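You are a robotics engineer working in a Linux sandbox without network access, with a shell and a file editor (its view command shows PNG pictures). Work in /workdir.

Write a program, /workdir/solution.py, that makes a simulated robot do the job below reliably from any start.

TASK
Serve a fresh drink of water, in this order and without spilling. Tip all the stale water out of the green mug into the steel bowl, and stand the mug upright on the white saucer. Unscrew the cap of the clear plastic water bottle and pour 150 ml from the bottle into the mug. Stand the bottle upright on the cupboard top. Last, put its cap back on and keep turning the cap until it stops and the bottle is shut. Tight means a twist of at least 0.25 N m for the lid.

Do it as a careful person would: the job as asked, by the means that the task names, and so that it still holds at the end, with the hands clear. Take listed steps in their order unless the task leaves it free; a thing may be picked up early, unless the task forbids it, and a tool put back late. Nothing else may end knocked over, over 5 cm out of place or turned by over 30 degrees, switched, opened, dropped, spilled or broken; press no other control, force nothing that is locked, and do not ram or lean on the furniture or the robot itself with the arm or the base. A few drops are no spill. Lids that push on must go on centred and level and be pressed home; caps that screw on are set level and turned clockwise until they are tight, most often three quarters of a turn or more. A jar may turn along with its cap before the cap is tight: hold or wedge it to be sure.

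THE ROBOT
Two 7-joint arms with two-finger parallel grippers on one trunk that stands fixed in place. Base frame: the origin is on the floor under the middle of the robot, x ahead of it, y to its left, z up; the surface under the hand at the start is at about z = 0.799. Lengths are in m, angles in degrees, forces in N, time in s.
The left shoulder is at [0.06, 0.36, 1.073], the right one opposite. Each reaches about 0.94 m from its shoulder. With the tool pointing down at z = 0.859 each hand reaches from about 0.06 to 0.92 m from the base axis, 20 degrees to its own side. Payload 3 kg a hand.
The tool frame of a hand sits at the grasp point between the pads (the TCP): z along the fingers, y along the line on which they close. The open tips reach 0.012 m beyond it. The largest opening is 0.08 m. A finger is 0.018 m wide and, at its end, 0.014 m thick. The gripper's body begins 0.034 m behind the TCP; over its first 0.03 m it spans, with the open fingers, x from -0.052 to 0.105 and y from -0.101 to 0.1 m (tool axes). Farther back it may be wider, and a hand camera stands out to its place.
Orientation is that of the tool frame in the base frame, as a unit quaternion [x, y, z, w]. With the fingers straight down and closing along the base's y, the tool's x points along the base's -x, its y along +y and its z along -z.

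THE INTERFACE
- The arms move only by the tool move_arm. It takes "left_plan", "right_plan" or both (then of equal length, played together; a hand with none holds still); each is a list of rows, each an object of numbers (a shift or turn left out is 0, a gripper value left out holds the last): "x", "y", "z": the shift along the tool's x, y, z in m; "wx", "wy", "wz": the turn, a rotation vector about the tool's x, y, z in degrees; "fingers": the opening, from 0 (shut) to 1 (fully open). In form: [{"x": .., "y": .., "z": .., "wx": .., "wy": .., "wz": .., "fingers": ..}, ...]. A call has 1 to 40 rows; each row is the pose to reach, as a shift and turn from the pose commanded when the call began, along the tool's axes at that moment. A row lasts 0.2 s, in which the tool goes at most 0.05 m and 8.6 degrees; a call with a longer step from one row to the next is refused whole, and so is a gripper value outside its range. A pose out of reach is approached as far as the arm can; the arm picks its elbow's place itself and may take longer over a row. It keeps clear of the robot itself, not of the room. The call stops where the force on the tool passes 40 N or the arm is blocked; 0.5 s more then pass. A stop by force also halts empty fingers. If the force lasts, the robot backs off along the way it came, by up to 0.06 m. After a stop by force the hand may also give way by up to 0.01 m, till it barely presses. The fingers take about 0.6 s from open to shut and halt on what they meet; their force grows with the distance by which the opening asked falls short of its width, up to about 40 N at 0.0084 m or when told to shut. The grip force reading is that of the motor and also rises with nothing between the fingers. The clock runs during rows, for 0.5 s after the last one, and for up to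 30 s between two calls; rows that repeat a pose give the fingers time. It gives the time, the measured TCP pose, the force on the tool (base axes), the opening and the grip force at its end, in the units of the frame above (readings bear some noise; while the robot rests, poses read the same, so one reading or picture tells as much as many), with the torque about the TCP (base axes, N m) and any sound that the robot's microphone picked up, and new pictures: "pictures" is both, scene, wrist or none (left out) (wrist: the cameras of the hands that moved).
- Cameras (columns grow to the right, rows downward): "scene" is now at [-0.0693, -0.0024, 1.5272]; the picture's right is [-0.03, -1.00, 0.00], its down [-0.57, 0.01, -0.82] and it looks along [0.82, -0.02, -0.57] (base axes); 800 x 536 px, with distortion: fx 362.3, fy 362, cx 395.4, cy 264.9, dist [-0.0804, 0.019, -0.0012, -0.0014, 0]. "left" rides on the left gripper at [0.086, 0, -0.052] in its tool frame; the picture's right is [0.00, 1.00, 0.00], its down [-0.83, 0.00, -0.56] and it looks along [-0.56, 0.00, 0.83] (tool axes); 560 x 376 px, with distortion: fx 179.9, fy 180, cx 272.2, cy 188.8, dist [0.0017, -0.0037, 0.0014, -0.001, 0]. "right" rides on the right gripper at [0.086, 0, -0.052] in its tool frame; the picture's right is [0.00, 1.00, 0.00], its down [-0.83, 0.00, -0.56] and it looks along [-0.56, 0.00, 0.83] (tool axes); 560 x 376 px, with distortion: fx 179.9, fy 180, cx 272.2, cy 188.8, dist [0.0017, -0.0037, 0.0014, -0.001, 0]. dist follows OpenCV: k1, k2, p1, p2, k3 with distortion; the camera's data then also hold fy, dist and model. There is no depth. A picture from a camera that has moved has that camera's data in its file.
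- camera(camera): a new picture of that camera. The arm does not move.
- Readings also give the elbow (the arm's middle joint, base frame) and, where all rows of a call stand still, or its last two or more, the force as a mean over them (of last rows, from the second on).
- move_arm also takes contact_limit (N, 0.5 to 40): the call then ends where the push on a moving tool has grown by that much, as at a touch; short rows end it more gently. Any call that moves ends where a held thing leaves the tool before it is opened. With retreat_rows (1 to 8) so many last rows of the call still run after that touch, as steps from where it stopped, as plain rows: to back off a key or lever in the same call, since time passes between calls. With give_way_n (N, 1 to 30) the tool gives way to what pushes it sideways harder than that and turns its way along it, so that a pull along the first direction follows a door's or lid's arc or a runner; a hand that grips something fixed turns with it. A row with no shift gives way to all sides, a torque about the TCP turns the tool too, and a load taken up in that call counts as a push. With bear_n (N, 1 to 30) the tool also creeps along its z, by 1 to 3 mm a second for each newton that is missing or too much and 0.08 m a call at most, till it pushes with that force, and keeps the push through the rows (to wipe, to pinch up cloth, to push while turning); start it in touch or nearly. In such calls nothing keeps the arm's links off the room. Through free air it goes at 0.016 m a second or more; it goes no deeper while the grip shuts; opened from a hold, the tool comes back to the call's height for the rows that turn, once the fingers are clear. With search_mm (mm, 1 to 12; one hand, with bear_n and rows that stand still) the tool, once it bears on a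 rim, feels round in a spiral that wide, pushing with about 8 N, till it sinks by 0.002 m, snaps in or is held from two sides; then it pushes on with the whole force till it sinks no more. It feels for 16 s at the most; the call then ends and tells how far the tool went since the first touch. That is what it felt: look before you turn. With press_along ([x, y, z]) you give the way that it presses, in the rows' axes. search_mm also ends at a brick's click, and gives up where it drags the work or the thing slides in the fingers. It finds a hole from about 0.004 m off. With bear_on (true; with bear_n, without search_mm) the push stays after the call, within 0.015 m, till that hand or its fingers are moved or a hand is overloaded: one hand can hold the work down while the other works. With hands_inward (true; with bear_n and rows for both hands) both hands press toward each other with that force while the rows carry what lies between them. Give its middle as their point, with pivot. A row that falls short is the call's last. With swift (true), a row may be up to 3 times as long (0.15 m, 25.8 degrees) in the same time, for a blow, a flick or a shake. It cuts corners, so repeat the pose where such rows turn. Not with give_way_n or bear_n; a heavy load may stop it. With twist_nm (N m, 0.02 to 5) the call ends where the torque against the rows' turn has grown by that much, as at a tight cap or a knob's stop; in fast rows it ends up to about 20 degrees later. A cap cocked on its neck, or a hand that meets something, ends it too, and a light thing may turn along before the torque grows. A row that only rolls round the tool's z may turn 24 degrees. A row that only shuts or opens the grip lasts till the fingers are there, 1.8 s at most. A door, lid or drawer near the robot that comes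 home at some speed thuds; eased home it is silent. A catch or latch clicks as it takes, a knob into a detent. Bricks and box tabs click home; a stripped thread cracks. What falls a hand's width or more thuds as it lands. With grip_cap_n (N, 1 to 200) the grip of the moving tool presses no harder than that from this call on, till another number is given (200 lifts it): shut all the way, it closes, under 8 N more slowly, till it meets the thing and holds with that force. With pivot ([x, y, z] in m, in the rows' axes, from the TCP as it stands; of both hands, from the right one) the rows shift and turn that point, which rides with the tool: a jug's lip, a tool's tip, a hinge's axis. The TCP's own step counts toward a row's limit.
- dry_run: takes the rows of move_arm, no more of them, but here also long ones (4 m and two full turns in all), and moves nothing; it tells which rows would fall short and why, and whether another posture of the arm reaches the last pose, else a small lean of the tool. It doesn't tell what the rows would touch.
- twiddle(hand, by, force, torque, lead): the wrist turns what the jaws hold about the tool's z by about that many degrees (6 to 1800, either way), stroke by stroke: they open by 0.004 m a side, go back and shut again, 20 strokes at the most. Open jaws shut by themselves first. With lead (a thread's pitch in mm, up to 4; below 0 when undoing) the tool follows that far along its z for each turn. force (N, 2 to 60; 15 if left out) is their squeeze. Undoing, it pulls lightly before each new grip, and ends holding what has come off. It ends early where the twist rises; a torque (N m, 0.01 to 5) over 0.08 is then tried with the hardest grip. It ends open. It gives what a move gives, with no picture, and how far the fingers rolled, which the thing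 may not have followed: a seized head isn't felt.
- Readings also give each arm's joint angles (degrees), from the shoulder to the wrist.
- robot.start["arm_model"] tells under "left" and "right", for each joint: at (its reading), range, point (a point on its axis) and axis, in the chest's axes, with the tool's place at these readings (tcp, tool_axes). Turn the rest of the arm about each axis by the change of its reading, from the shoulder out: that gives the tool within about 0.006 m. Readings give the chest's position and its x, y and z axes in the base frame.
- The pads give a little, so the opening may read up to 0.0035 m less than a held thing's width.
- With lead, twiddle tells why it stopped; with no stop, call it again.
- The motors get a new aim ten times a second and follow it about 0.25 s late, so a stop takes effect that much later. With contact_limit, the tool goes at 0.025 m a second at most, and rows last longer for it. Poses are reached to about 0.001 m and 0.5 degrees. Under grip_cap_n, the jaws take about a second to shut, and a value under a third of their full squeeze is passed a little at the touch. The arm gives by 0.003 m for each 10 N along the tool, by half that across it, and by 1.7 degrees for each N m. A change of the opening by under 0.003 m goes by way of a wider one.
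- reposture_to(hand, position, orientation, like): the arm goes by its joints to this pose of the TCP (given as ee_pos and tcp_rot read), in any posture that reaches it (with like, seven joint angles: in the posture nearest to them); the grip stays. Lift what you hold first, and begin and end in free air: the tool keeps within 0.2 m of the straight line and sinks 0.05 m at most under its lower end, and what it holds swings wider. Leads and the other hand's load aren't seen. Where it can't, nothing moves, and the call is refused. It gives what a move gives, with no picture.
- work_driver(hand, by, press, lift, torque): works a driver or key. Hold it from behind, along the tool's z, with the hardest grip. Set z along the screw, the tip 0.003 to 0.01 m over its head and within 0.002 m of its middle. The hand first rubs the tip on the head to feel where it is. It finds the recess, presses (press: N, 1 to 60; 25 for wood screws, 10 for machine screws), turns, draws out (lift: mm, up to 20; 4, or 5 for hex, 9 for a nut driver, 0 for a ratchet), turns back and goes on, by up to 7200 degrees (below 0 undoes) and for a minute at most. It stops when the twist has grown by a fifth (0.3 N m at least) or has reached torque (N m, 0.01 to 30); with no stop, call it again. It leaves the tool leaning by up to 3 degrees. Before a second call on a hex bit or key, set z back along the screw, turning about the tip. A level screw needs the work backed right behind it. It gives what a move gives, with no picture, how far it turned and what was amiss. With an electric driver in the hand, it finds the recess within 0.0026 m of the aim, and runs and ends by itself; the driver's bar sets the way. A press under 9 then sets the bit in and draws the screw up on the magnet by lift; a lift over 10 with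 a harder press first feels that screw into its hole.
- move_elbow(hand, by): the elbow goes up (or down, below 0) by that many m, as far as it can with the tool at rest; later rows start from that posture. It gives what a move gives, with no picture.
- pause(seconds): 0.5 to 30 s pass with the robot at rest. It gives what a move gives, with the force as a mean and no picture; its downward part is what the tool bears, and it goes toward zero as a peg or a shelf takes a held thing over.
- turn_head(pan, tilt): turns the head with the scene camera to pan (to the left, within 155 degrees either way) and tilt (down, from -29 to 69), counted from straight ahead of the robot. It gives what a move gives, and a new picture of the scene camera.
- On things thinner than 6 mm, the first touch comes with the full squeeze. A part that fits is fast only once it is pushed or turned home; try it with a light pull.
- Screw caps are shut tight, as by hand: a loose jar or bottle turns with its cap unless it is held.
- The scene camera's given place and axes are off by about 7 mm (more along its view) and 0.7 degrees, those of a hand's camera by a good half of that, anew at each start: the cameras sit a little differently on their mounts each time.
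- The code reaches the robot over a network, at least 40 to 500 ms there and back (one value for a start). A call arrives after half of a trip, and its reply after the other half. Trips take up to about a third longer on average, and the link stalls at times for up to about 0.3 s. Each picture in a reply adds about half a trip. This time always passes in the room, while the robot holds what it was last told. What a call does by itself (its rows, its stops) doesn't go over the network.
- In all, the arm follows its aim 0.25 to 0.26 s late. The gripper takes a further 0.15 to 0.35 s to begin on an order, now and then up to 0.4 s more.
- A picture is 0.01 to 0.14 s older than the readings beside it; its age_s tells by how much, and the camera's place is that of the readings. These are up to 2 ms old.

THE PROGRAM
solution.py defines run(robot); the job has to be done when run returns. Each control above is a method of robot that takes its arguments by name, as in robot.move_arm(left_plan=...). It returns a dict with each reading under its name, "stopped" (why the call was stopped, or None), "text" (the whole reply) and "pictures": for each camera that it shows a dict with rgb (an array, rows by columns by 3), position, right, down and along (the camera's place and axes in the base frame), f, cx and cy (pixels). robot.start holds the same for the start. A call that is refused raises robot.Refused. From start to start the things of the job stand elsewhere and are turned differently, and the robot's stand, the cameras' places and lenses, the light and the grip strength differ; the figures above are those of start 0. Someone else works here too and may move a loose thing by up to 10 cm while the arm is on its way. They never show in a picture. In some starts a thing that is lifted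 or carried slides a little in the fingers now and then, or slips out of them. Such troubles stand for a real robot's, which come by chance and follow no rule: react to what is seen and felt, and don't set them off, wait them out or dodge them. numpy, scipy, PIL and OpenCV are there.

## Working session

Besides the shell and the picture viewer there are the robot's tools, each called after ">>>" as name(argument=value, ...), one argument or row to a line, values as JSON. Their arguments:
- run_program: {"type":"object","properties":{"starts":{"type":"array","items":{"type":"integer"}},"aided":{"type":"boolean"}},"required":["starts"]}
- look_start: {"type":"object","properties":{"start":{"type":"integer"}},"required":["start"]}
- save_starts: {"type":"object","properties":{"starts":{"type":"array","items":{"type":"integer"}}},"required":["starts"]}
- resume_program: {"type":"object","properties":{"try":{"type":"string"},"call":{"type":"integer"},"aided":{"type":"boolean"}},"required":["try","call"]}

Start 0 reads:
t: 0.0
left_ee_pos: [0.5893, 0.2624, 1.1619]
left_tcp_rot: [0.001, 1.0, 0.0, 0.0]
left_contact_force: [-0.4, -0.2, 0.0]
left_ft_torque: [0.03, 0.01, 0.0]
left_gripper_width: 0.0801
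left_grip_force: 0.0
left_joint angles: [6.7, -4.4, 3.6, 110.2, 0.3, 74.2, 10.2]
left_elbow: [0.1198, 0.3479, 1.3941]
right_ee_pos: [0.5399, -0.1598, 1.1962]
right_tcp_rot: [0.0, 1.0, 0.0, 0.0]
right_contact_force: [0.3, 0.1, 0.0]
right_ft_torque: [0.01, 0.01, 0.02]
right_gripper_width: 0.0801
right_grip_force: 0.0
right_joint angles: [17.4, -7.7, 4.9, 109.0, 0.7, 78.7, 22.1]
right_elbow: [0.0951, -0.3386, 1.3962]
chest position: [0.0, -0.0, 1.0731]
chest axes: [[1.0, -0.0004, 0.0], [0.0004, 1.0, 0.0], [0.0, 0.0, 1.0]]
head pan, tilt: [-1.5, 35.0]
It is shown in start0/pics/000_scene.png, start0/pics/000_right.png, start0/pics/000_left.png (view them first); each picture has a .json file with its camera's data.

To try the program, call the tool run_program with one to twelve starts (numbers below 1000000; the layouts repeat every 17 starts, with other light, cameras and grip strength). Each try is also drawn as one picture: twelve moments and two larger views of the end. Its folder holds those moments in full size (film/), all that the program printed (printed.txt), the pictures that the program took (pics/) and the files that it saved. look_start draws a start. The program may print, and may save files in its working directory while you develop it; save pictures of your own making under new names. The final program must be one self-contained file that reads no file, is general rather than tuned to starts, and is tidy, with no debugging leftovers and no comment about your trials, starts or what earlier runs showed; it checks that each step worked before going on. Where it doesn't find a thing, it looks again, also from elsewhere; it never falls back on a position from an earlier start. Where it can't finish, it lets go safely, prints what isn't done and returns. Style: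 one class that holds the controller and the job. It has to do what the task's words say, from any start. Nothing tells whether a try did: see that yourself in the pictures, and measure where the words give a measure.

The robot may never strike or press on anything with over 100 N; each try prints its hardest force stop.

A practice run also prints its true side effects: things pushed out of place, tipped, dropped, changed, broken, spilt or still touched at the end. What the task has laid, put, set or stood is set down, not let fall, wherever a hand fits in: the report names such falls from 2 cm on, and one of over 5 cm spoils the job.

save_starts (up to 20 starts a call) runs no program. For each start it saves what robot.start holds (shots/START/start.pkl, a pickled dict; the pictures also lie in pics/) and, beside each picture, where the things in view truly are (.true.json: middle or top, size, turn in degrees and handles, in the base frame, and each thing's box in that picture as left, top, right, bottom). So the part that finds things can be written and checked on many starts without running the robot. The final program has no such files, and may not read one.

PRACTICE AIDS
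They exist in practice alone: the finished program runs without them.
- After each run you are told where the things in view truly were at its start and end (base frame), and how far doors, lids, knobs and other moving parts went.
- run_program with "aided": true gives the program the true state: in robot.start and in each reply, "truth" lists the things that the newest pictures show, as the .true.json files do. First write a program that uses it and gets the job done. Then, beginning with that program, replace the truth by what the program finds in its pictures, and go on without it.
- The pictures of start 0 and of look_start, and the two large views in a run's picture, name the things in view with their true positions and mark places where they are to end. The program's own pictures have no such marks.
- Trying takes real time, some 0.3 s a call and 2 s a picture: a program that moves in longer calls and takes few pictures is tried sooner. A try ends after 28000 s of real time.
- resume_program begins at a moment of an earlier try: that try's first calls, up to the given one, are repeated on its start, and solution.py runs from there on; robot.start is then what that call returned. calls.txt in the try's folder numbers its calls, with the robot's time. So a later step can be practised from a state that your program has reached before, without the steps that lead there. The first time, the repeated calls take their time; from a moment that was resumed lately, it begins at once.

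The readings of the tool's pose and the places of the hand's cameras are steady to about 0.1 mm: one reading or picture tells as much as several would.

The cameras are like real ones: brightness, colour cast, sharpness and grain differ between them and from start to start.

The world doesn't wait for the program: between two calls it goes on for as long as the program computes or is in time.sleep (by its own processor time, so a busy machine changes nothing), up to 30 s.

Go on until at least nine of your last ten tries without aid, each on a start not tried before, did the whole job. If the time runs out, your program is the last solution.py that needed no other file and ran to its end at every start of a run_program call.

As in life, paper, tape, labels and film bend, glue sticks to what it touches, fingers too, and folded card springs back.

```bash
cd /workdir; ls -laR . | head -50; cat start0/pics/*.json; python3 --version; nproc; free -g
```

```text
.:
total 16
drwxr-xr-x  4 agent agent 4096 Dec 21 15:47 .
drwxr-xr-x 22 root  root  4096 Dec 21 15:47 ..
drwxr-xr-x  2 agent agent 4096 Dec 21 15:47 pics
drwxr-xr-x  3 agent agent 4096 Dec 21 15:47 start0

./pics:
total 8
drwxr-xr-x 2 agent agent 4096 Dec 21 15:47 .
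drwxr-xr-x 4 agent agent 4096 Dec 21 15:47 ..

./start0:
total 12
drwxr-xr-x 3 agent agent 4096 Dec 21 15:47 .
drwxr-xr-x 4 agent agent 4096 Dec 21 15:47 ..
drwxr-xr-x 2 agent agent 4096 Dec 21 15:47 pics

./start0/pics:
total 1040
drwxr-xr-x 2 agent agent   4096 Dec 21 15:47 .
drwxr-xr-x 3 agent agent   4096 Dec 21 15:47 ..
-rw-r--r-- 1 agent agent    272 Jan  1  1970 000_left.json
-rw-r--r-- 1 agent agent 265643 Jan  1  1970 000_left.png
-rw-r--r-- 1 agent agent    274 Jan  1  1970 000_right.json
-rw-r--r-- 1 agent agent 269627 Jan  1  1970 000_right.png
-rw-r--r-- 1 agent agent    280 Jan  1  1970 000_scene.json
-rw-r--r-- 1 agent agent 506327 Jan  1  1970 000_scene.png
{"position": [0.503, 0.2618, 1.2144], "right": [0.0005, 1.0, 0.0017], "down": [0.8267, -0.0013, 0.5626], "along": [0.5626, 0.0011, -0.8267], "f": 179.9, "cx": 272.2, "cy": 188.8, "fy": 180.0, "dist": [0.0017, -0.0037, 0.0014, -0.001, 0], "model": "radial", "age_s": 0.013}{"position": [0.4535, -0.1603, 1.2478], "right": [0.0007, 1.0, 0.0019], "down": [0.8266, -0.0017, 0.5627], "along": [0.5627, 0.0012, -0.8266], "f": 179.9, "cx": 272.2, "cy": 188.8, "fy": 180.0, "dist": [0.0017, -0.0037, 0.0014, -0.001, 0], "model": "radial", "age_s": 0.046}{"position": [-0.0693, -0.0024, 1.5272], "right": [-0.0258, -0.9997, 0.0], "down": [-0.5737, 0.0148, -0.8189], "along": [0.8186, -0.0211, -0.5739], "f": 362.3, "cx": 395.4, "cy": 264.9, "fy": 362.0, "dist": [-0.0804, 0.019, -0.0012, -0.0014, 0], "model": "radial", "age_s": 0.028}Python 3.13.15
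2
               total        used        free      shared  buff/cache   available
Mem:               3           0           3           0           0           3
Swap:              0           0           0
```

View /workdir/start0/pics/000_scene.png

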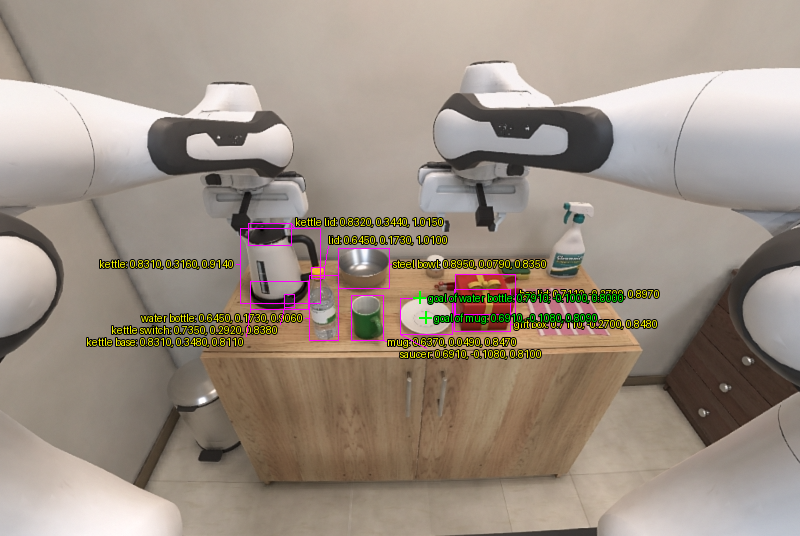

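View /workdir/start0/pics/000_right.png

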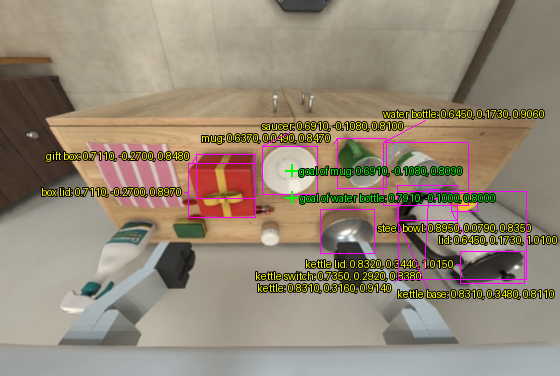

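View /workdir/start0/pics/000_left.png

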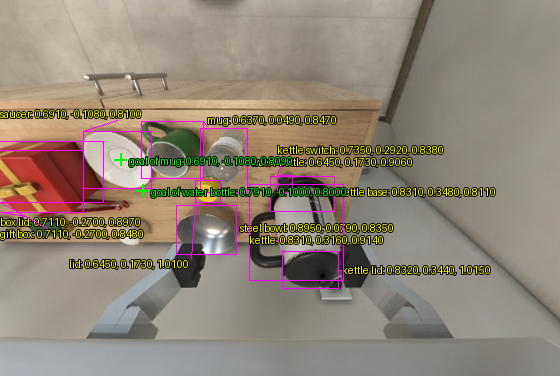

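>>> save_starts(
  starts=[0,1,2,3,4,5,6,7,8,9,10,11,12,13,14,15,16],
)

```text
shots/0: start.pkl, pics/000_scene.true.json, pics/000_right.true.json, pics/000_left.true.json
shots/1: start.pkl, pics/000_scene.true.json, pics/000_right.true.json, pics/000_left.true.json
shots/2: start.pkl, pics/000_scene.true.json, pics/000_right.true.json, pics/000_left.true.json
shots/3: start.pkl, pics/000_scene.true.json, pics/000_right.true.json, pics/000_left.true.json
shots/4: start.pkl, pics/000_scene.true.json, pics/000_right.true.json, pics/000_left.true.json
shots/5: start.pkl, pics/000_scene.true.json, pics/000_right.true.json, pics/000_left.true.json
shots/6: start.pkl, pics/000_scene.true.json, pics/000_right.true.json, pics/000_left.true.json
shots/7: start.pkl, pics/000_scene.true.json, pics/000_right.true.json, pics/000_left.true.json
shots/8: start.pkl, pics/000_scene.true.json, pics/000_right.true.json, pics/000_left.true.json
shots/9: start.pkl, pics/000_scene.true.json, pics/000_right.true.json, pics/000_left.true.json
shots/10: start.pkl, pics/000_scene.true.json, pics/000_right.true.json, pics/000_left.true.json
shots/11: start.pkl, pics/000_scene.true.json, pics/000_right.true.json, pics/000_left.true.json
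shots/12: start.pkl, pics/000_scene.true.json, pics/000_right.true.json, pics/000_left.true.json
shots/13: start.pkl, pics/000_scene.true.json, pics/000_right.true.json, pics/000_left.true.json
shots/14: start.pkl, pics/000_scene.true.json, pics/000_right.true.json, pics/000_left.true.json
shots/15: start.pkl, pics/000_scene.true.json, pics/000_right.true.json, pics/000_left.true.json
shots/16: start.pkl, pics/000_scene.true.json, pics/000_right.true.json, pics/000_left.true.json
```

```bash
cd /workdir; ls -R shots/0; cat shots/0/pics/000_scene.true.json; echo; python3 -c "
import pickle,pprint
d=pickle.load(open('shots/0/start.pkl','rb'))
for k,v in d.items():
    if k=='pictures':
        for c,p in v.items():
            print(c,{a:(b.shape if hasattr(b,'shape') and a=='rgb' else b) for a,b in p.items()})
    else:
        print(k); pprint.pprint(v,width=200)
"; pip list 2>/dev/null
```

```text
shots/0:
pics
start.pkl

shots/0/pics:
000_left.json
000_left.png
000_left.true.json
000_right.json
000_right.png
000_right.true.json
000_scene.json
000_scene.png
000_scene.true.json
{"time_s": 0.0, "things": [{"name": "mug", "centre": [0.637, 0.049, 0.847], "size": [0.116, 0.078, 0.095], "yaw": -147.0, "tilt": 0, "foot_top_z": [0.8, 0.895], "handles": [[0.592, 0.019, 0.855]], "box": [351, 295, 383, 340]}, {"name": "steel bowl", "centre": [0.895, 0.079, 0.835], "size": [0.164, 0.16, 0.071], "yaw": 164.0, "tilt": 0, "foot_top_z": [0.8, 0.871], "box": [338, 248, 389, 288]}, {"name": "saucer", "centre": [0.691, -0.108, 0.81], "size": [0.15, 0.148, 0.02], "yaw": -90.0, "tilt": 0, "foot_top_z": [0.8, 0.82], "box": [400, 298, 452, 334]}, {"name": "water bottle", "centre": [0.645, 0.173, 0.906], "size": [0.064, 0.064, 0.213], "yaw": 3.0, "tilt": 0, "foot_top_z": [0.8, 1.013], "box":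 [309, 275, 338, 340]}, {"name": "cupboard top", "top": [0.791, -0.1, 0.8], "size": [1.19, 0.42], "yaw": -90.0}, {"name": "lid", "centre": [0.645, 0.173, 1.01], "size": [0.032, 0.032, 0.013], "yaw": 3.0, "tilt": 0, "foot_top_z": [1.003, 1.016], "box": [311, 267, 324, 278]}, {"name": "kettle lid", "centre": [0.832, 0.344, 1.015], "handles": [[0.831, 0.36, 1.038]], "moves": "turns", "axis": [1.0, 0.0, 0.0], "pivot": [0.831, 0.286, 1.015], "now": -0.0, "shut_open": [0.0, 82.0], "box": [248, 223, 291, 245]}, {"name": "kettle switch", "centre": [0.735, 0.292, 0.838], "handles": [[0.73, 0.29, 0.842]], "moves": "turns", "axis": [0.5, -0.87, 0.0], "pivot": [0.768, 0.312, 0.838], "now": 0.0, "shut_open": [0.0, 14.0], "box": [284, 294, 294, 307]}, {"name": "box lid", "centre": [0.711, -0.27, 0.897], "size": [0.139, 0.139, 0.052], "yaw": -90.0, "tilt": 0, "foot_top_z": [0.871, 0.923], "box": [455, 274, 515, 314]}, {"name": "kettle", "centre": [0.831, 0.316, 0.914], "size": [0.219, 0.156, 0.196], "yaw": -90.0, "tilt": 0, "foot_top_z": [0.816, 1.012], "handles": [[0.831, 0.223, 0.929]], "box": [240, 228, 320, 303]}, {"name": "gift box", "centre": [0.711, -0.27, 0.848], "size": [0.131, 0.131, 0.097], "yaw": -90.0, "tilt": 0, "foot_top_z": [0.8, 0.897], "box": [454, 289, 510, 331]}, {"name": "kettle base", "centre": [0.831, 0.348, 0.811], "size": [0.179, 0.179, 0.023], "yaw": -90.0, "tilt": 0, "foot_top_z": [0.8, 0.823], "box": [250, 281, 308, 309]}]}
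stopped
None
text
('t: 0.0\n'
 'left_ee_pos: [0.5893, 0.2624, 1.1619]\n'
 'left_tcp_rot: [0.001, 1.0, 0.0, 0.0]\n'
 'left_contact_force: [-0.4, -0.2, 0.0]\n'
 'left_ft_torque: [0.03, 0.01, 0.0]\n'
 'left_gripper_width: 0.0801\n'
 'left_grip_force: 0.0\n'
 'left_joint angles: [6.7, -4.4, 3.6, 110.2, 0.3, 74.2, 10.2]\n'
 'left_elbow: [0.1198, 0.3479, 1.3941]\n'
 'right_ee_pos: [0.5399, -0.1598, 1.1962]\n'
 'right_tcp_rot: [0.0, 1.0, 0.0, 0.0]\n'
 'right_contact_force: [0.3, 0.1, 0.0]\n'
 'right_ft_torque: [0.01, 0.01, 0.02]\n'
 'right_gripper_width: 0.0801\n'
 'right_grip_force: 0.0\n'
 'right_joint angles: [17.4, -7.7, 4.9, 109.0, 0.7, 78.7, 22.1]\n'
 'right_elbow: [0.0951, -0.3386, 1.3962]\n'
 'chest position: [0.0, -0.0, 1.0731]\n'
 'chest axes: [[1.0, -0.0004, 0.0], [0.0004, 1.0, 0.0], [0.0, 0.0, 1.0]]\n'
 'head pan, tilt: [-1.5, 35.0]')
t
0.0
left_ee_pos
[0.5893, 0.2624, 1.1619]
left_tcp_rot
[0.001, 1.0, 0.0, 0.0]
left_contact_force
[-0.4, -0.2, 0.0]
left_ft_torque
[0.03, 0.01, 0.0]
left_gripper_width
0.0801
left_grip_force
0.0
left_joint angles
[6.7, -4.4, 3.6, 110.2, 0.3, 74.2, 10.2]
left_elbow
[0.1198, 0.3479, 1.3941]
right_ee_pos
[0.5399, -0.1598, 1.1962]
right_tcp_rot
[0.0, 1.0, 0.0, 0.0]
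right_contact_force
[0.3, 0.1, 0.0]
right_ft_torque
[0.01, 0.01, 0.02]
right_gripper_width
0.0801
right_grip_force
0.0
right_joint angles
[17.4, -7.7, 4.9, 109.0, 0.7, 78.7, 22.1]
right_elbow
[0.0951, -0.3386, 1.3962]
chest position
[0.0, -0.0, 1.0731]
chest axes
[[1.0, -0.0004, 0.0], [0.0004, 1.0, 0.0], [0.0, 0.0, 1.0]]
head pan, tilt
[-1.5, 35.0]
scene {'position': array([-0.0693, -0.0024,  1.5272]), 'right': array([-0.0258, -0.9997,  0.    ]), 'down': array([-0.5737,  0.0148, -0.8189]), 'along': array([ 0.8186, -0.0211, -0.5739]), 'f': 362.3, 'cx': 395.4, 'cy': 264.9, 'fy': 362.0, 'dist': array([-0.0804,  0.019 , -0.0012, -0.0014,  0.    ]), 'model': 'radial', 'age_s': 0.028, 'rgb': (536, 800, 3)}
right {'position': array([ 0.4535, -0.1603,  1.2478]), 'right': array([7.0e-04, 1.0e+00, 1.9e-03]), 'down': array([ 0.8266, -0.0017,  0.5627]), 'along': array([ 0.5627,  0.0012, -0.8266]), 'f': 179.9, 'cx': 272.2, 'cy': 188.8, 'fy': 180.0, 'dist': array([ 0.0017, -0.0037,  0.0014, -0.001 ,  0.    ]), 'model': 'radial', 'age_s': 0.046, 'rgb': (376, 560, 3)}
left {'position': array([0.503 , 0.2618, 1.2144]), 'right': array([5.0e-04, 1.0e+00, 1.7e-03]), 'down': array([ 0.8267, -0.0013,  0.5626]), 'along': array([ 0.5626,  0.0011, -0.8267]), 'f': 179.9, 'cx': 272.2, 'cy': 188.8, 'fy': 180.0, 'dist': array([ 0.0017, -0.0037,  0.0014, -0.001 ,  0.    ]), 'model': 'radial', 'age_s': 0.013, 'rgb': (376, 560, 3)}
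arm_model
{'left': {'at': [6.73, -4.37, 3.58, 110.2, 0.28, 74.16, 10.2],
          'axis': [[0.0, 0.0, -1.0], [0.1172, 0.9931, 0.0], [0.0757, -0.0089, -0.9971], [0.1788, 0.9839, 0.0048], [-0.9468, 0.1707, 0.2729], [0.1775, 0.9841, 0.0], [-0.0001, 0.0, 1.0]],
          'point': [[0.06, 0.36, 0.0], [0.06, 0.36, 0.0], [0.0361, 0.3628, 0.3151], [0.117, 0.3481, 0.3214], [0.5026, 0.2781, 0.2959], [0.5026, 0.2781, 0.2959], [0.5893, 0.2625, 0.1889]],
          'range': [[-164.0, 164.0], [-99.0, 99.0], [-164.0, 164.0], [6.0, 174.0], [-164.0, 164.0], [-33.0, 179.0], [-209.0, 119.0]],
          'slides': [False, False, False, False, False, False, False],
          'tcp': [0.5893, 0.2625, 0.0889],
          'tool_axes': [[-1.0, 0.0005, -0.0001], [0.0005, 1.0, 0.0], [0.0001, 0.0, -1.0]]},
 'right': {'at': [17.37, -7.74, 4.92, 108.97, 0.68, 78.74, 22.14],
           'axis': [[0.0, 0.0, 1.0], [-0.2985, 0.9544, 0.0], [-0.1285, -0.0402, 0.9909], [-0.3786, 0.9255, -0.0116], [0.9086, 0.3692, -0.1952], [-0.3765, 0.9264, 0.0], [0.0, 0.0, -1.0]],
           'point': [[0.06, -0.36, 0.0], [0.06, -0.36, 0.0], [0.0194, -0.3727, 0.3131], [0.095, -0.3416, 0.3242], [0.4585, -0.1929, 0.3301], [0.4585, -0.1929, 0.3301], [0.54, -0.1598, 0.2231]],
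           'range': [[-164.0, 164.0], [-99.0, 99.0], [-164.0, 164.0], [6.0, 174.0], [-164.0, 164.0], [-33.0, 179.0], [-209.0, 119.0]],
           'slides': [False, False, False, False, False, False, False],
           'tcp': [0.54, -0.1598, 0.1231],
           'tool_axes': [[-1.0, 0.0004, 0.0], [0.0004, 1.0, 0.0], [0.0, 0.0, -1.0]]}}
```

```bash
cd /workdir; mkdir -p dev/v; python3 -c "
import pickle,cv2,numpy as np
ims=[]
for s in range(17):
    d=pickle.load(open(f'shots/{s}/start.pkl','rb'))
    im=d['pictures']['scene']['rgb'][130:430,150:700].copy()
    cv2.putText(im,str(s),(5,20),0,0.7,(255,0,0),2)
    ims.append(im)
ims.append(np.zeros_like(ims[0]))
for k in range(2):
    g=np.vstack([np.hstack(ims[k*9+i*3:k*9+i*3+3]) for i in range(3)])
    cv2.imwrite(f'dev/v/m{k}.png',g[...,::-1])
"
```

```text
(no output)
```

View /workdir/dev/v/m0.png

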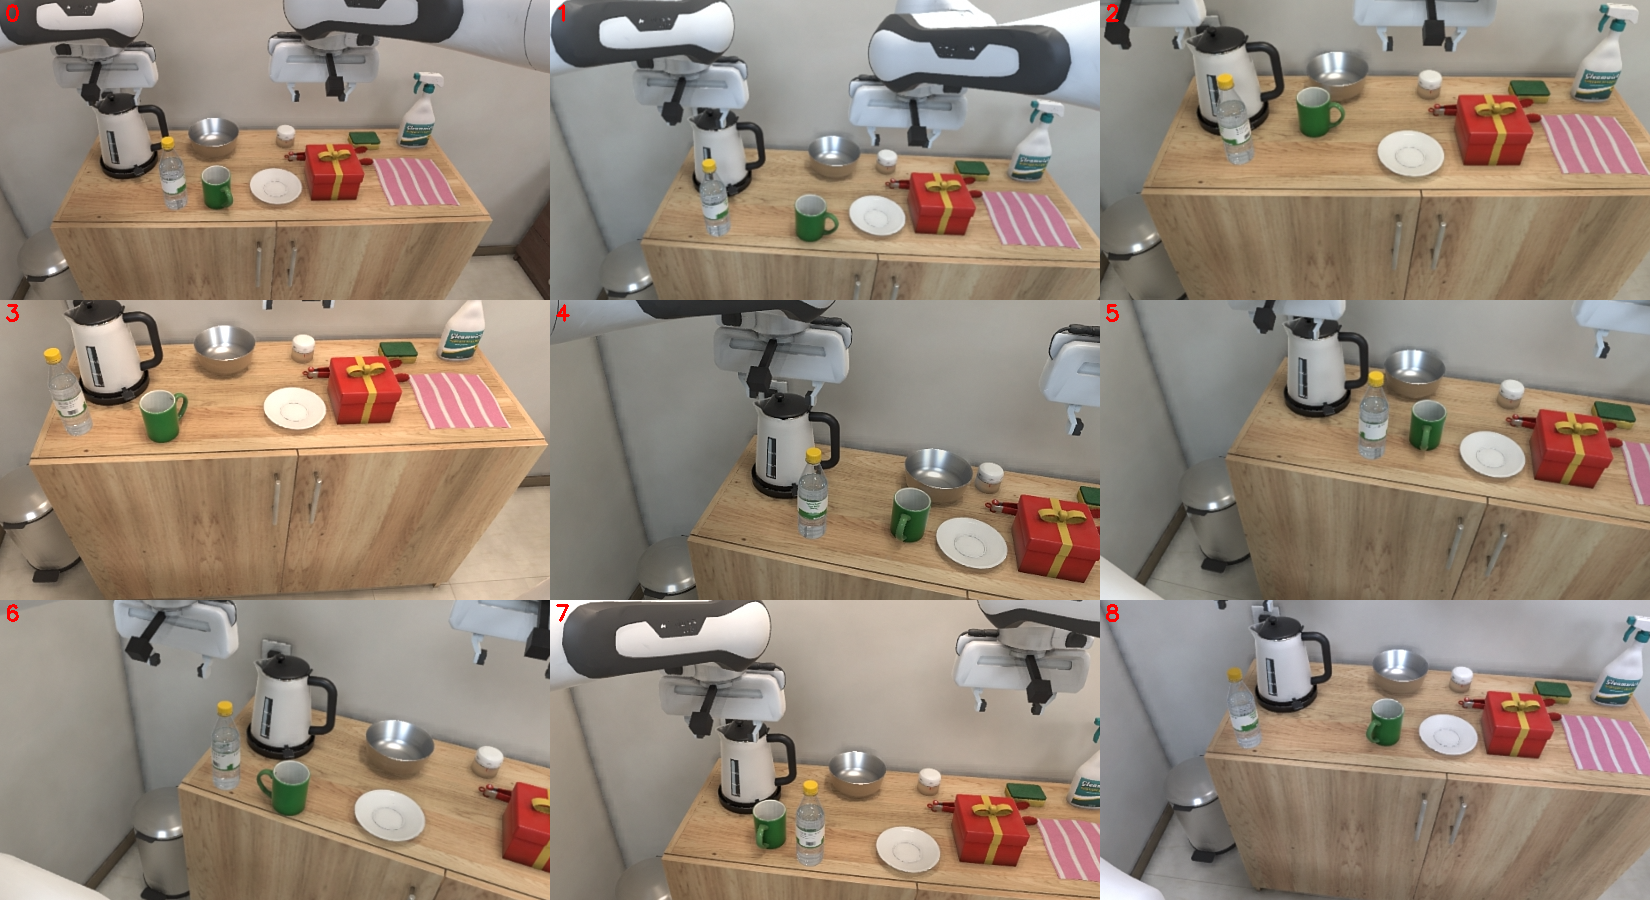

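View /workdir/dev/v/m1.png

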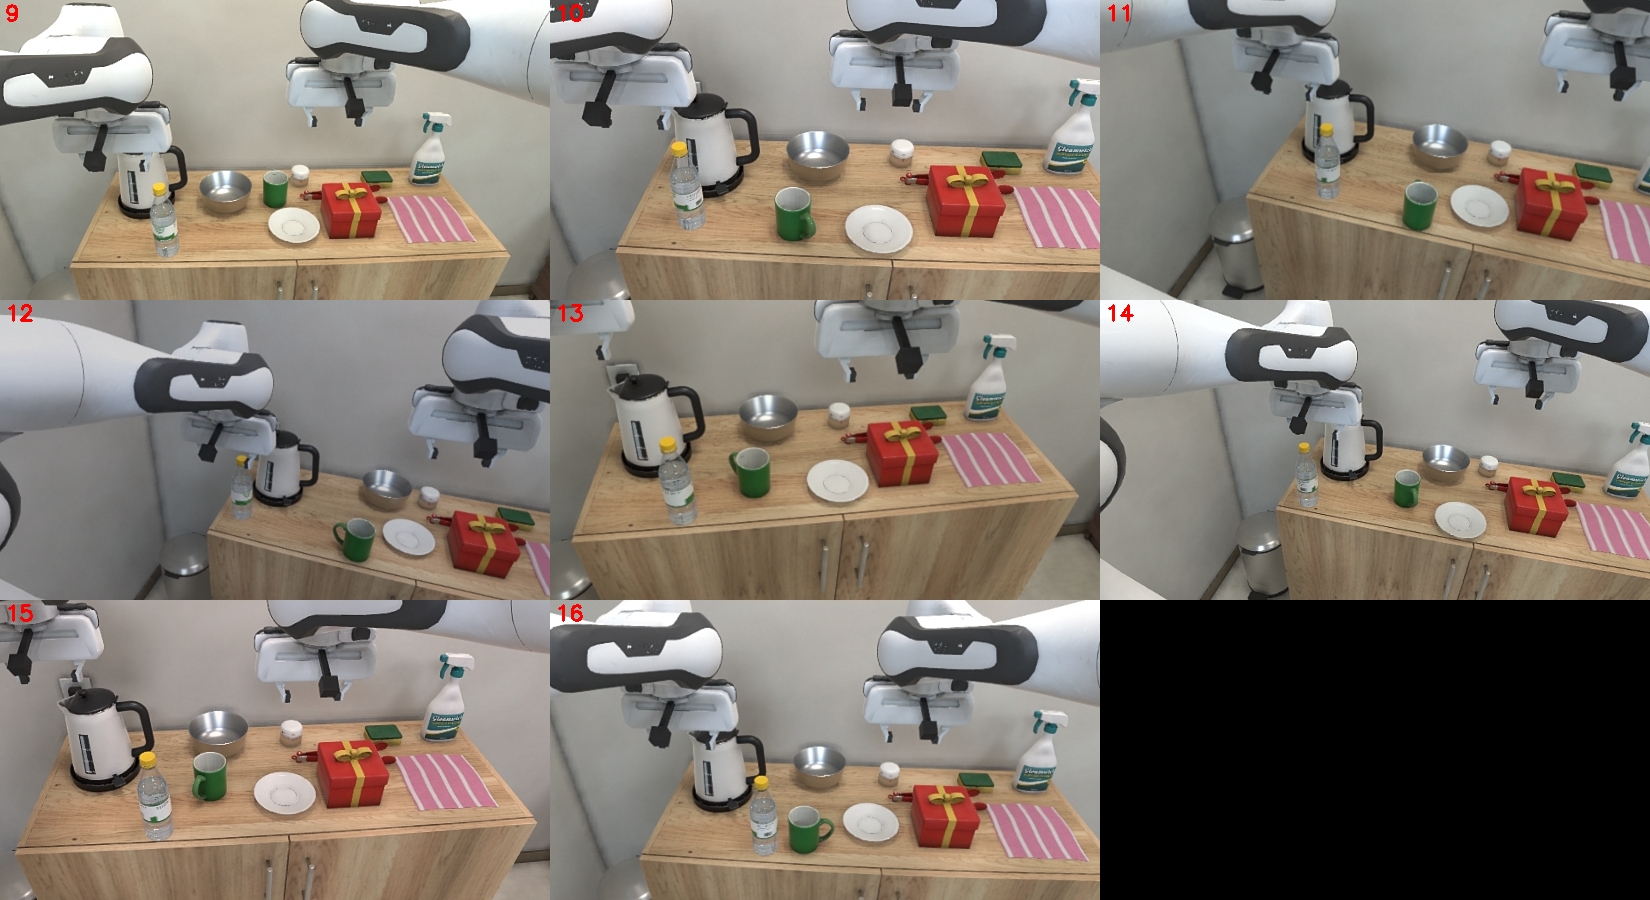

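```bash
cd /workdir; python3 -c "
import pickle,cv2,numpy as np
ims=[]
for s,(x,y) in [(10,(240,250)),(3,(170,150)),(6,(330,200)),(15,(260,230))]:
    d=pickle.load(open(f'shots/{s}/start.pkl','rb'))
    im=d['pictures']['scene']['rgb'][y:y+150,x:x+260].copy()
    ims.append(cv2.resize(im,None,fx=3.2,fy=3.2,interpolation=cv2.INTER_CUBIC))
g=np.vstack([np.hstack(ims[:2]),np.hstack(ims[2:])])
cv2.imwrite('dev/v/a.png',g[...,::-1])
ims=[]
for s in [0,6,9,12]:
    d=pickle.load(open(f'shots/{s}/start.pkl','rb'))
    for c in ['left','right']:
        ims.append(cv2.resize(d['pictures'][c]['rgb'][50:330],None,fx=1.4,fy=1.4,interpolation=cv2.INTER_CUBIC))
g=np.vstack([np.hstack(ims[i*2:i*2+2]) for i in range(4)])
cv2.imwrite('dev/v/b.png',g[...,::-1])
"
```

```text
(no output)
```

View /workdir/dev/v/a.png

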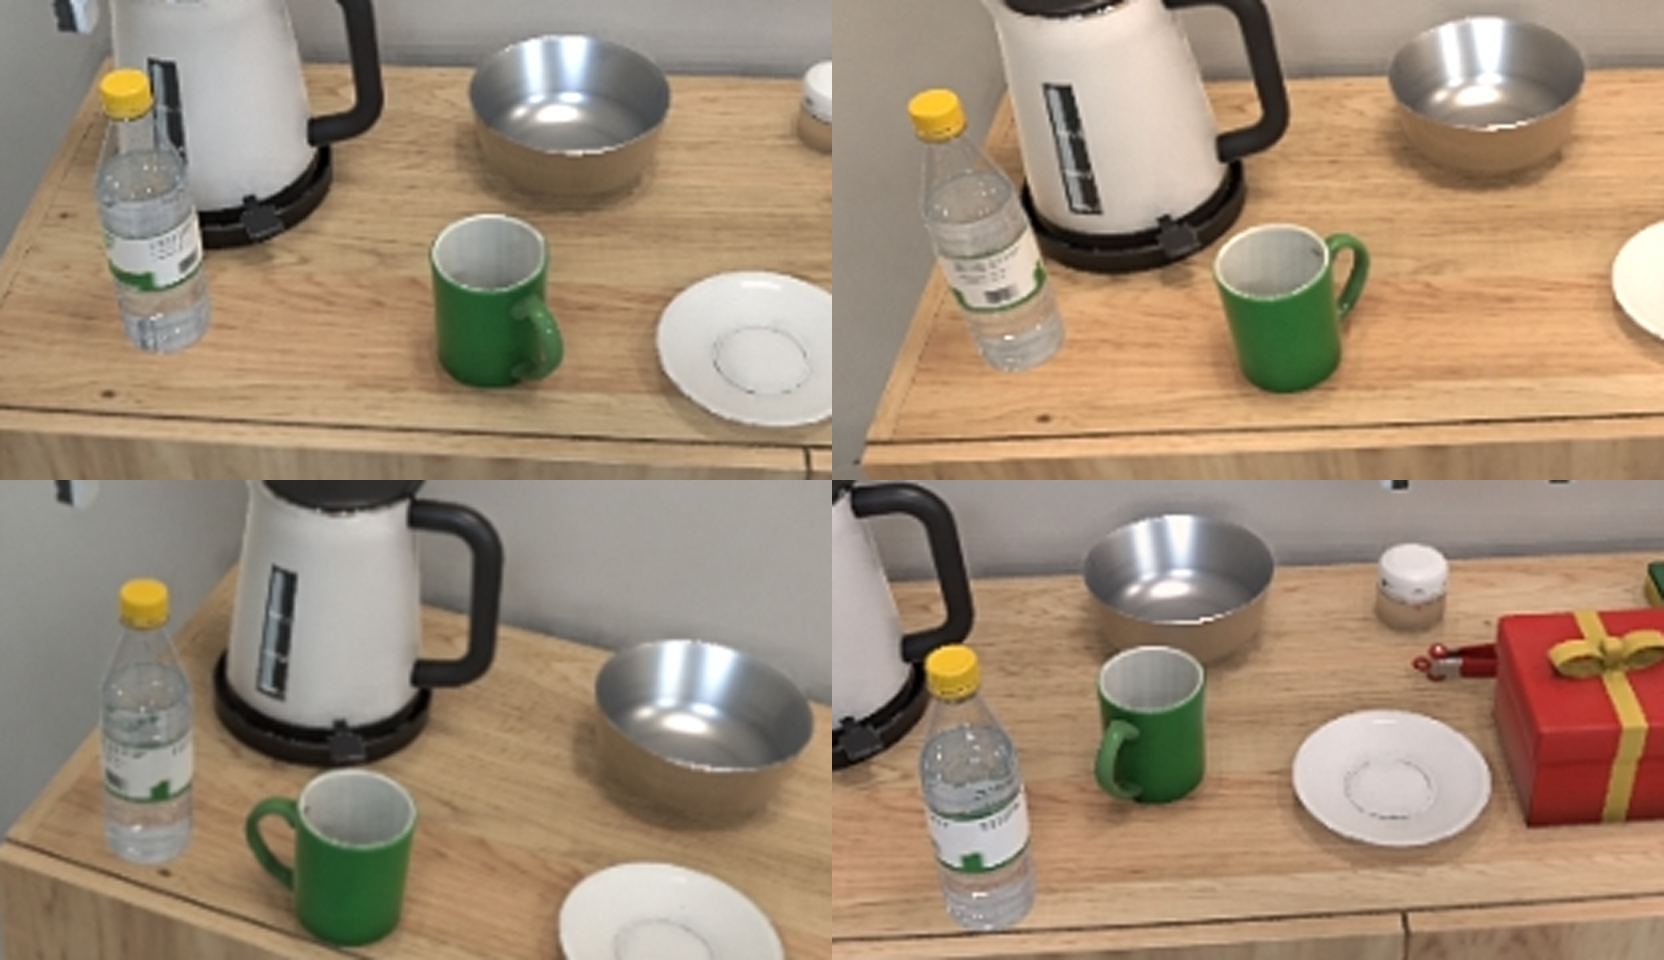

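View /workdir/dev/v/b.png

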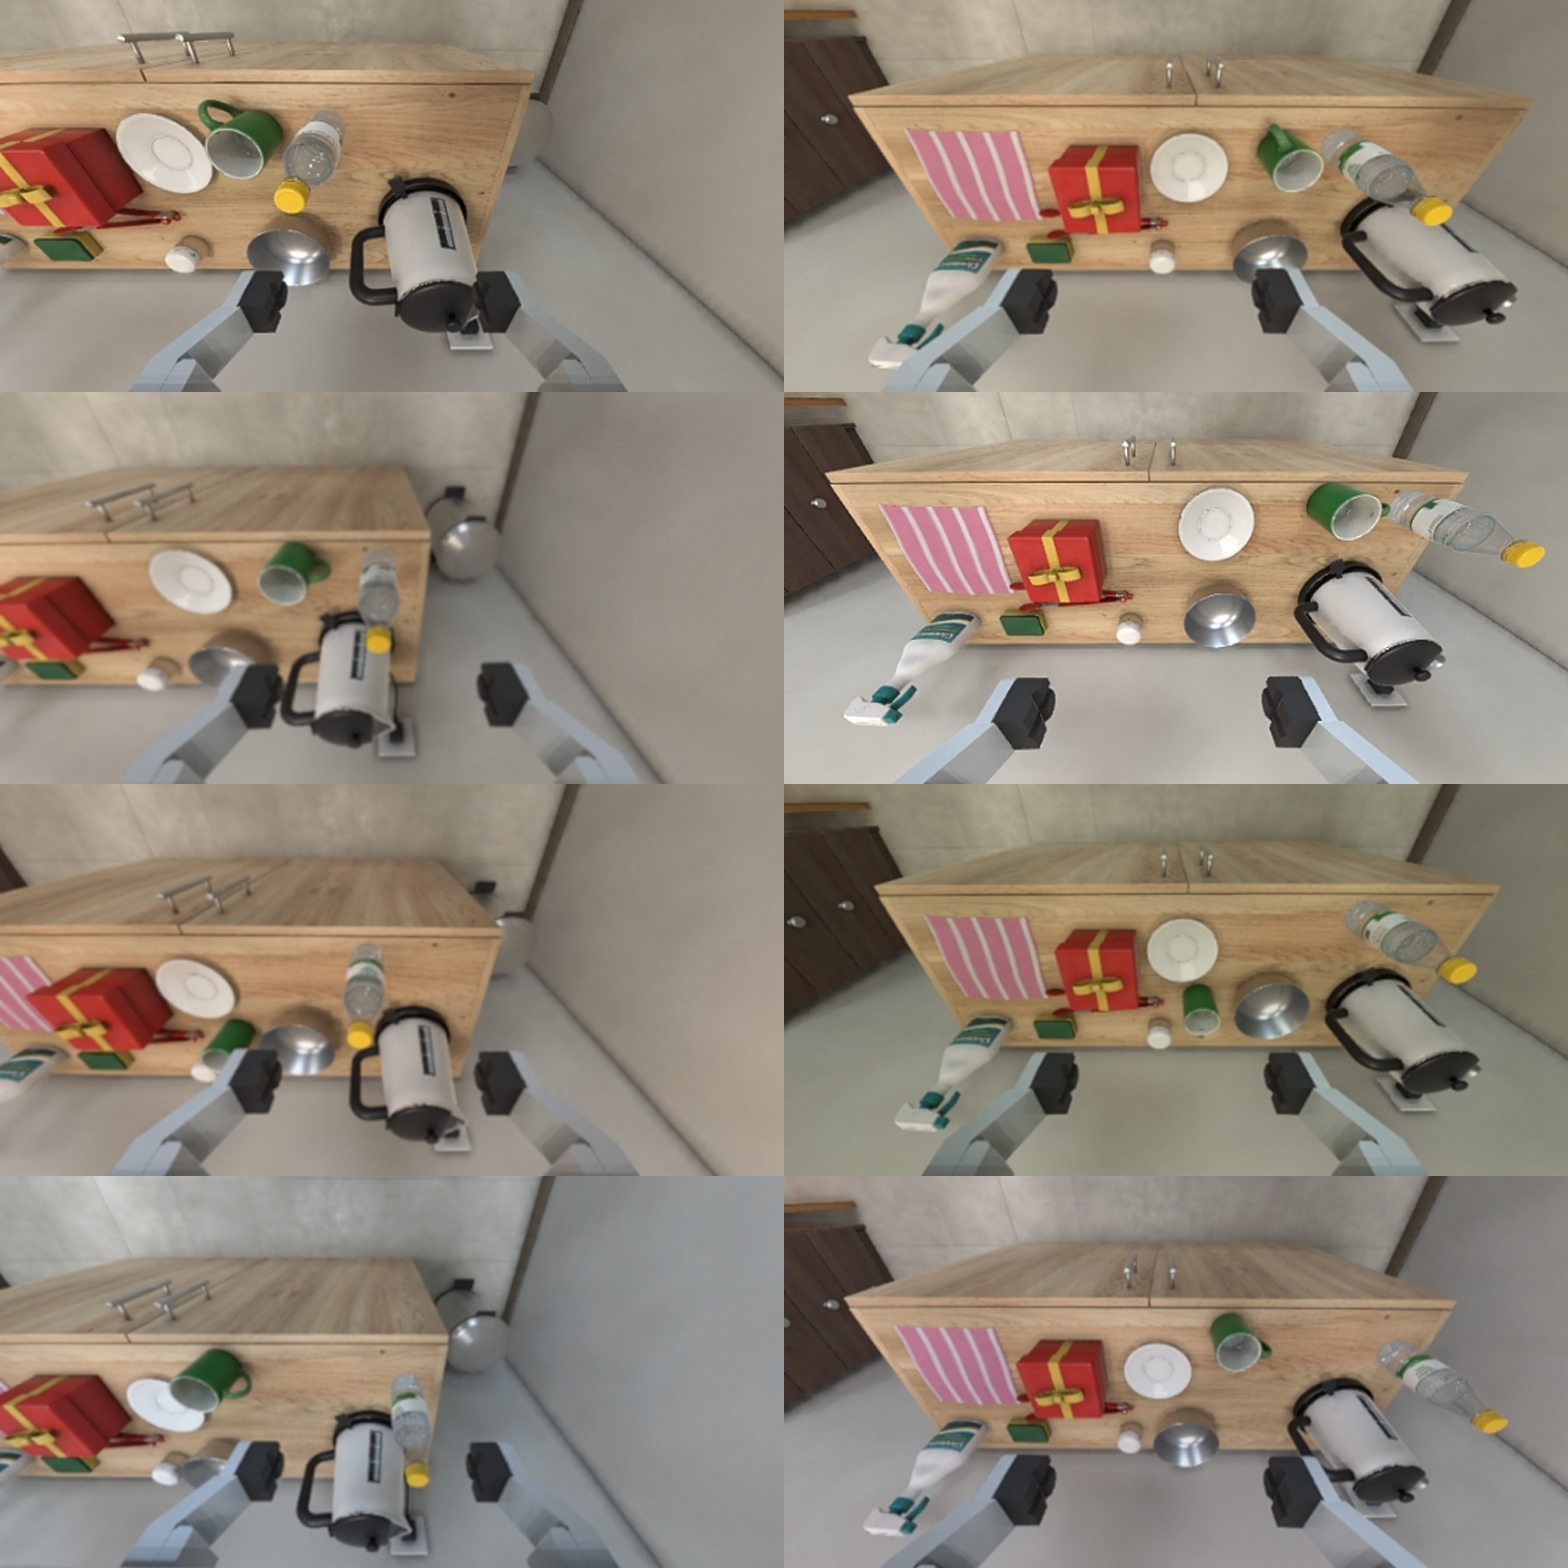

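```bash
mkdir -p /workdir/dev && cd /workdir/dev && cat > base.py <<'EOF'
import math, pickle, time
import numpy as np
import cv2
from scipy.spatial.transform import Rotation as Rot

UP = np.array([0.0, 0.0, 1.0])

def unit(v):
    v = np.asarray(v, float)
    return v / np.linalg.norm(v)

def rot(axis, deg):
    return Rot.from_rotvec(unit(axis) * math.radians(deg)).as_matrix()

def frame(z, x):
    z = unit(z); x = unit(np.asarray(x, float) - z * np.dot(x, z))
    return np.column_stack([x, np.cross(z, x), z])

def side(yaw, pitch=0.0, roll=0.0):
    """tool pointing along yaw, pitched down, camera on top"""
    return rot(UP, yaw) @ rot([0, 1, 0], pitch) @ frame([1, 0, 0], UP) @ rot(UP, roll)

def down(yaw):
    return rot(UP, yaw) @ frame(-UP, [-1, 0, 0])

class Chain:
    def __init__(s, m, chest):
        s.at = np.radians(m['at']); s.ax = np.array([unit(a) for a in m['axis']])
        s.pt = np.array(m['point']) + chest; s.tcp = np.array(m['tcp']) + chest
        s.R0 = Rot.from_matrix(np.array(m['tool_axes']).T).as_matrix()
        s.lim = np.radians(m['range'])
        s.K = np.array([[[0, -a[2], a[1]], [a[2], 0, -a[0]], [-a[1], a[0], 0]] for a in s.ax]); s.K2 = s.K @ s.K
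    def fk(s, q):
        d = q - s.at
        Rs = np.eye(3) + np.sin(d)[:, None, None] * s.K + (1 - np.cos(d))[:, None, None] * s.K2
        R = np.eye(3); t = np.zeros(3); A = np.empty((7, 3)); P = np.empty((7, 3))
        for i in range(7):
            A[i] = R @ s.ax[i]; P[i] = R @ s.pt[i] + t
            R = R @ Rs[i]; t = P[i] - R @ s.pt[i]
        return R @ s.tcp + t, R @ s.R0, A, P
    def ik(s, p, R, q, it=60, margin=0.05):
        q = q.copy()
        for _ in range(it):
            pp, RR, A, P = s.fk(q)
            e = np.r_[p - pp, 0.3 * Rot.from_matrix(R @ RR.T).as_rotvec()]
            n = np.linalg.norm(e)
            if n < 1e-4: return q
            J = np.vstack([np.cross(A, pp - P).T, 0.3 * A.T])
            dq = J.T @ np.linalg.solve(J @ J.T + (1e-5 + 0.05 * n * n) * np.eye(6), e)
            q = np.clip(q + dq * min(1, 0.5 / np.abs(dq).max()), s.lim[:, 0] + margin, s.lim[:, 1] - margin)
        return None

class Bot:
    def __init__(s, robot):
        s.r = robot; s.last = robot.start; s.cmd = {}
        for h in ('left', 'right'): s.cmd[h] = s.pose(h)
    def pose(s, h):
        return np.array(s.last[h + '_ee_pos']), Rot.from_quat(s.last[h + '_tcp_rot']).as_matrix()
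    def q(s, h): return np.array(s.last[h + '_joint angles'])
    def rows(s, h, pts, step=0.03, turn=6.0):
        out = []; p0, R0 = s.cmd[h]
        for p, R in pts:
            p = np.asarray(p, float)
            rv = Rot.from_matrix(R0.T @ R).as_rotvec()
            n = max(1, math.ceil(np.linalg.norm(p - p0) / step), math.ceil(np.degrees(np.linalg.norm(rv)) / turn))
            out += [(p0 + (p - p0) * k / n, R0 @ Rot.from_rotvec(rv * k / n).as_matrix()) for k in range(1, n + 1)]
            p0, R0 = p, R
        return out
    def plan(s, h, rows, fingers=None):
        p0, R0 = s.cmd[h]; pl = []
        for p, R in rows:
            d = R0.T @ (p - p0); w = np.degrees(Rot.from_matrix(R0.T @ R).as_rotvec())
            row = dict(zip(('x', 'y', 'z', 'wx', 'wy', 'wz'), map(float, np.r_[d, w])))
            if fingers is not None: row['fingers'] = fingers
            pl.append(row)
        return pl
    def go(s, h, pts, step=0.03, turn=6.0, fingers=None, chunk=20, log=None, **kw):
        rows = s.rows(h, pts, step, turn)
        while rows:
            part, rows = rows[:chunk], rows[chunk:]
            s.last = s.r.move_arm(**{h + '_plan': s.plan(h, part, fingers)}, **kw)
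            if log is not None: log.append((h, part[-1], s.q(h), s.pose(h)))
            if s.last['stopped']:
                print('STOP', s.last['stopped']); s.cmd[h] = s.pose(h); return False
            s.cmd[h] = part[-1]
        return True
    def grip(s, h, f, **kw):
        s.last = s.r.move_arm(**{h + '_plan': [{'fingers': f}]}, **kw)
        return s.last[h + '_gripper_width']
    def repo(s, h, p, R, like=None):
        kw = {} if like is None else {'like': [float(v) for v in like]}
        s.last = s.r.reposture_to(hand=h, position=[float(v) for v in p], orientation=[float(v) for v in Rot.from_matrix(R).as_quat()], **kw)
        s.cmd[h] = (np.array(p, float), R)
        return s.last
    def show(s, h, tag=''):
        L = s.last; p, R = s.pose(h)
        print(tag, h, 't', L['t'], 'p', p, 'err', np.round((p - s.cmd[h][0]) * 1000, 1), round(np.degrees(Rot.from_matrix(R.T @ s.cmd[h][1]).magnitude()), 2), 'q', L[h + '_joint angles'], 'F', L[h + '_contact_force'], 'T', L[h + '_ft_torque'], 'w', L[h + '_gripper_width'], L[h + '_grip_force'])
    def snap(s, cam, name):
        r = s.r.camera(camera=cam)
        d = dict(r['pictures'][cam]); d['truth'] = r.get('truth')
        d['pose'] = {h: s.pose(h) for h in ('left', 'right')}; d['width'] = {h: s.last[h + '_gripper_width'] for h in ('left', 'right')}
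        pickle.dump(d, open(name + '.pkl', 'wb'))
        return r
def truth(r):
    T = r['truth']
    if isinstance(T, dict): T = T.get('things', T)
    return {t['name']: t for t in T}
EOF
cat > k1.py <<'EOF'
from base import *
np.set_printoptions(precision=3,suppress=True,linewidth=200)
d=pickle.load(open('../shots/0/start.pkl','rb'))
C={h:Chain(d['arm_model'][h],np.array(d['chest position'])) for h in('left','right')}
for s in range(0,17,4):
    e=pickle.load(open(f'../shots/{s}/start.pkl','rb'))
    for h in C: print(C[h].fk(np.radians(e[h+'_joint angles']))[0]-e[h+'_ee_pos'])
rng=np.random.default_rng(0)
def fam(h,p,R):
    c=C[h];S=[]
    for k in range(150):
        q=c.ik(np.array(p),R,rng.uniform(c.lim[:,0],c.lim[:,1]))
        if q is None: continue
        if any(np.abs(q-a).max()<0.45 for a in S): continue
        S.append(q)
    S.sort(key=lambda q:(np.sign(q[1]),q[4]))
    for q in S:
        _,_,A,P=c.fk(q)
        print('  ',np.degrees(q).round(),'elbow',P[3],'wrist',P[4])
for p,y in [((0.645,0.173,0.88),-20),((0.645,0.173,0.88),-60),((0.62,0.4,0.88),0)]:
    print(p,y); fam('left',p,side(y))
EOF
python3 k1.py
```

```text
[-0.  0.  0.]
[ 0.     0.    -0.001]
[-0.  0.  0.]
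[-0.     0.001  0.   ]
[ 0.     0.001 -0.   ]
[-0. -0. -0.]
[-0. -0. -0.]
[-0.  0. -0.]
[0.    0.    0.001]
[-0.    -0.001 -0.001]
(0.645, 0.173, 0.88) -20
   [ -83.  -81.  114.  132. -155.   59.   62.] elbow [0.095 0.036 1.088] wrist [0.424 0.171 0.921]
   [ 112.  -96. -111.  129.  150.   45.  -73.] elbow [0.246 0.621 1.01 ] wrist [0.479 0.323 0.906]
   [ 125.  -65. -118.  133.  155.   60.  -46.] elbow [0.293 0.566 1.172] wrist [0.472 0.303 0.942]
   [  90.   66.  -62.  134. -159.   65.   49.] elbow [0.133 0.055 1.165] wrist [0.428 0.181 0.937]
   [ 103.   96.  -68.  131. -151.   52.   75.] elbow [0.064 0.04  1.009] wrist [0.421 0.164 0.903]
   [-67.  91.  68. 130. 150.  48. -68.] elbow [0.256 0.619 1.037] wrist [0.479 0.321 0.912]
(0.645, 0.173, 0.88) -60
   [ 125.  -96. -122.  102. -118.  -30. -167.] elbow [0.297 0.572 0.999] wrist [0.559 0.362 0.794]
   [ 112.  -96. -102.  125.   61.    6.   17.] elbow [0.251 0.62  1.022] wrist [0.52  0.34  0.964]
   [ 120.  -72. -112.  122.   89.   28.    5.] elbow [0.28  0.592 1.141] wrist [0.534 0.348 0.968]
   [ 143.  -44. -139.  123.  107.   57.   10.] elbow [0.302 0.476 1.259] wrist [0.529 0.345 0.967]
   [-159.  -35.  161.  126.  127.   87.   22.] elbow [0.298 0.296 1.288] wrist [0.512 0.336 0.961]
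   [-126.  -50.  130.  129.  145.  103.   36.] elbow [0.273 0.174 1.236] wrist [0.496 0.326 0.951]
   [-66.  89.  76. 123.  73.  12.  10.] elbow [0.261 0.617 1.058] wrist [0.528 0.345 0.967]
   [-55.  61.  61. 122.  96.  38.   6.] elbow [0.29  0.561 1.189] wrist [0.534 0.348 0.968]
   [-30.  40.  34. 124. 110.  63.  11.] elbow [0.303 0.448 1.272] wrist [0.526 0.344 0.966]
   [ 13.  34. -11. 126. 124.  83.  20.] elbow [0.3   0.319 1.291] wrist [0.515 0.337 0.963]
   [ 48.  45. -45. 128. 140.  99.  33.] elbow [0.281 0.201 1.254] wrist [0.501 0.329 0.954]
(0.62, 0.4, 0.88) 0
   [-103.  -72.  117.  143. -156.   68.   57.] elbow [0.199 0.072 1.138] wrist [0.413 0.327 0.929]
   [  86.  -85. -114.  139.  147.   50.  -64.] elbow [0.112 0.682 1.068] wrist [0.413 0.479 0.919]
   [ 110.  -45. -126.  144.  157.   70.  -30.] elbow [0.209 0.58  1.263] wrist [0.413 0.443 0.957]
   [  75.   67.  -62.  144. -157.   70.   53.] elbow [0.208 0.082 1.159] wrist [0.413 0.33  0.933]
   [  89.   96.  -65.  141. -149.   56.   77.] elbow [0.141 0.051 1.004] wrist [0.413 0.314 0.9  ]
   [-99.  96.  66. 138. 146.  44. -74.] elbow [0.087 0.679 1.007] wrist [0.413 0.485 0.904]
   [-75.  49.  57. 143. 155.  68. -34.] elbow [0.198 0.601 1.245] wrist [0.413 0.449 0.953]
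```

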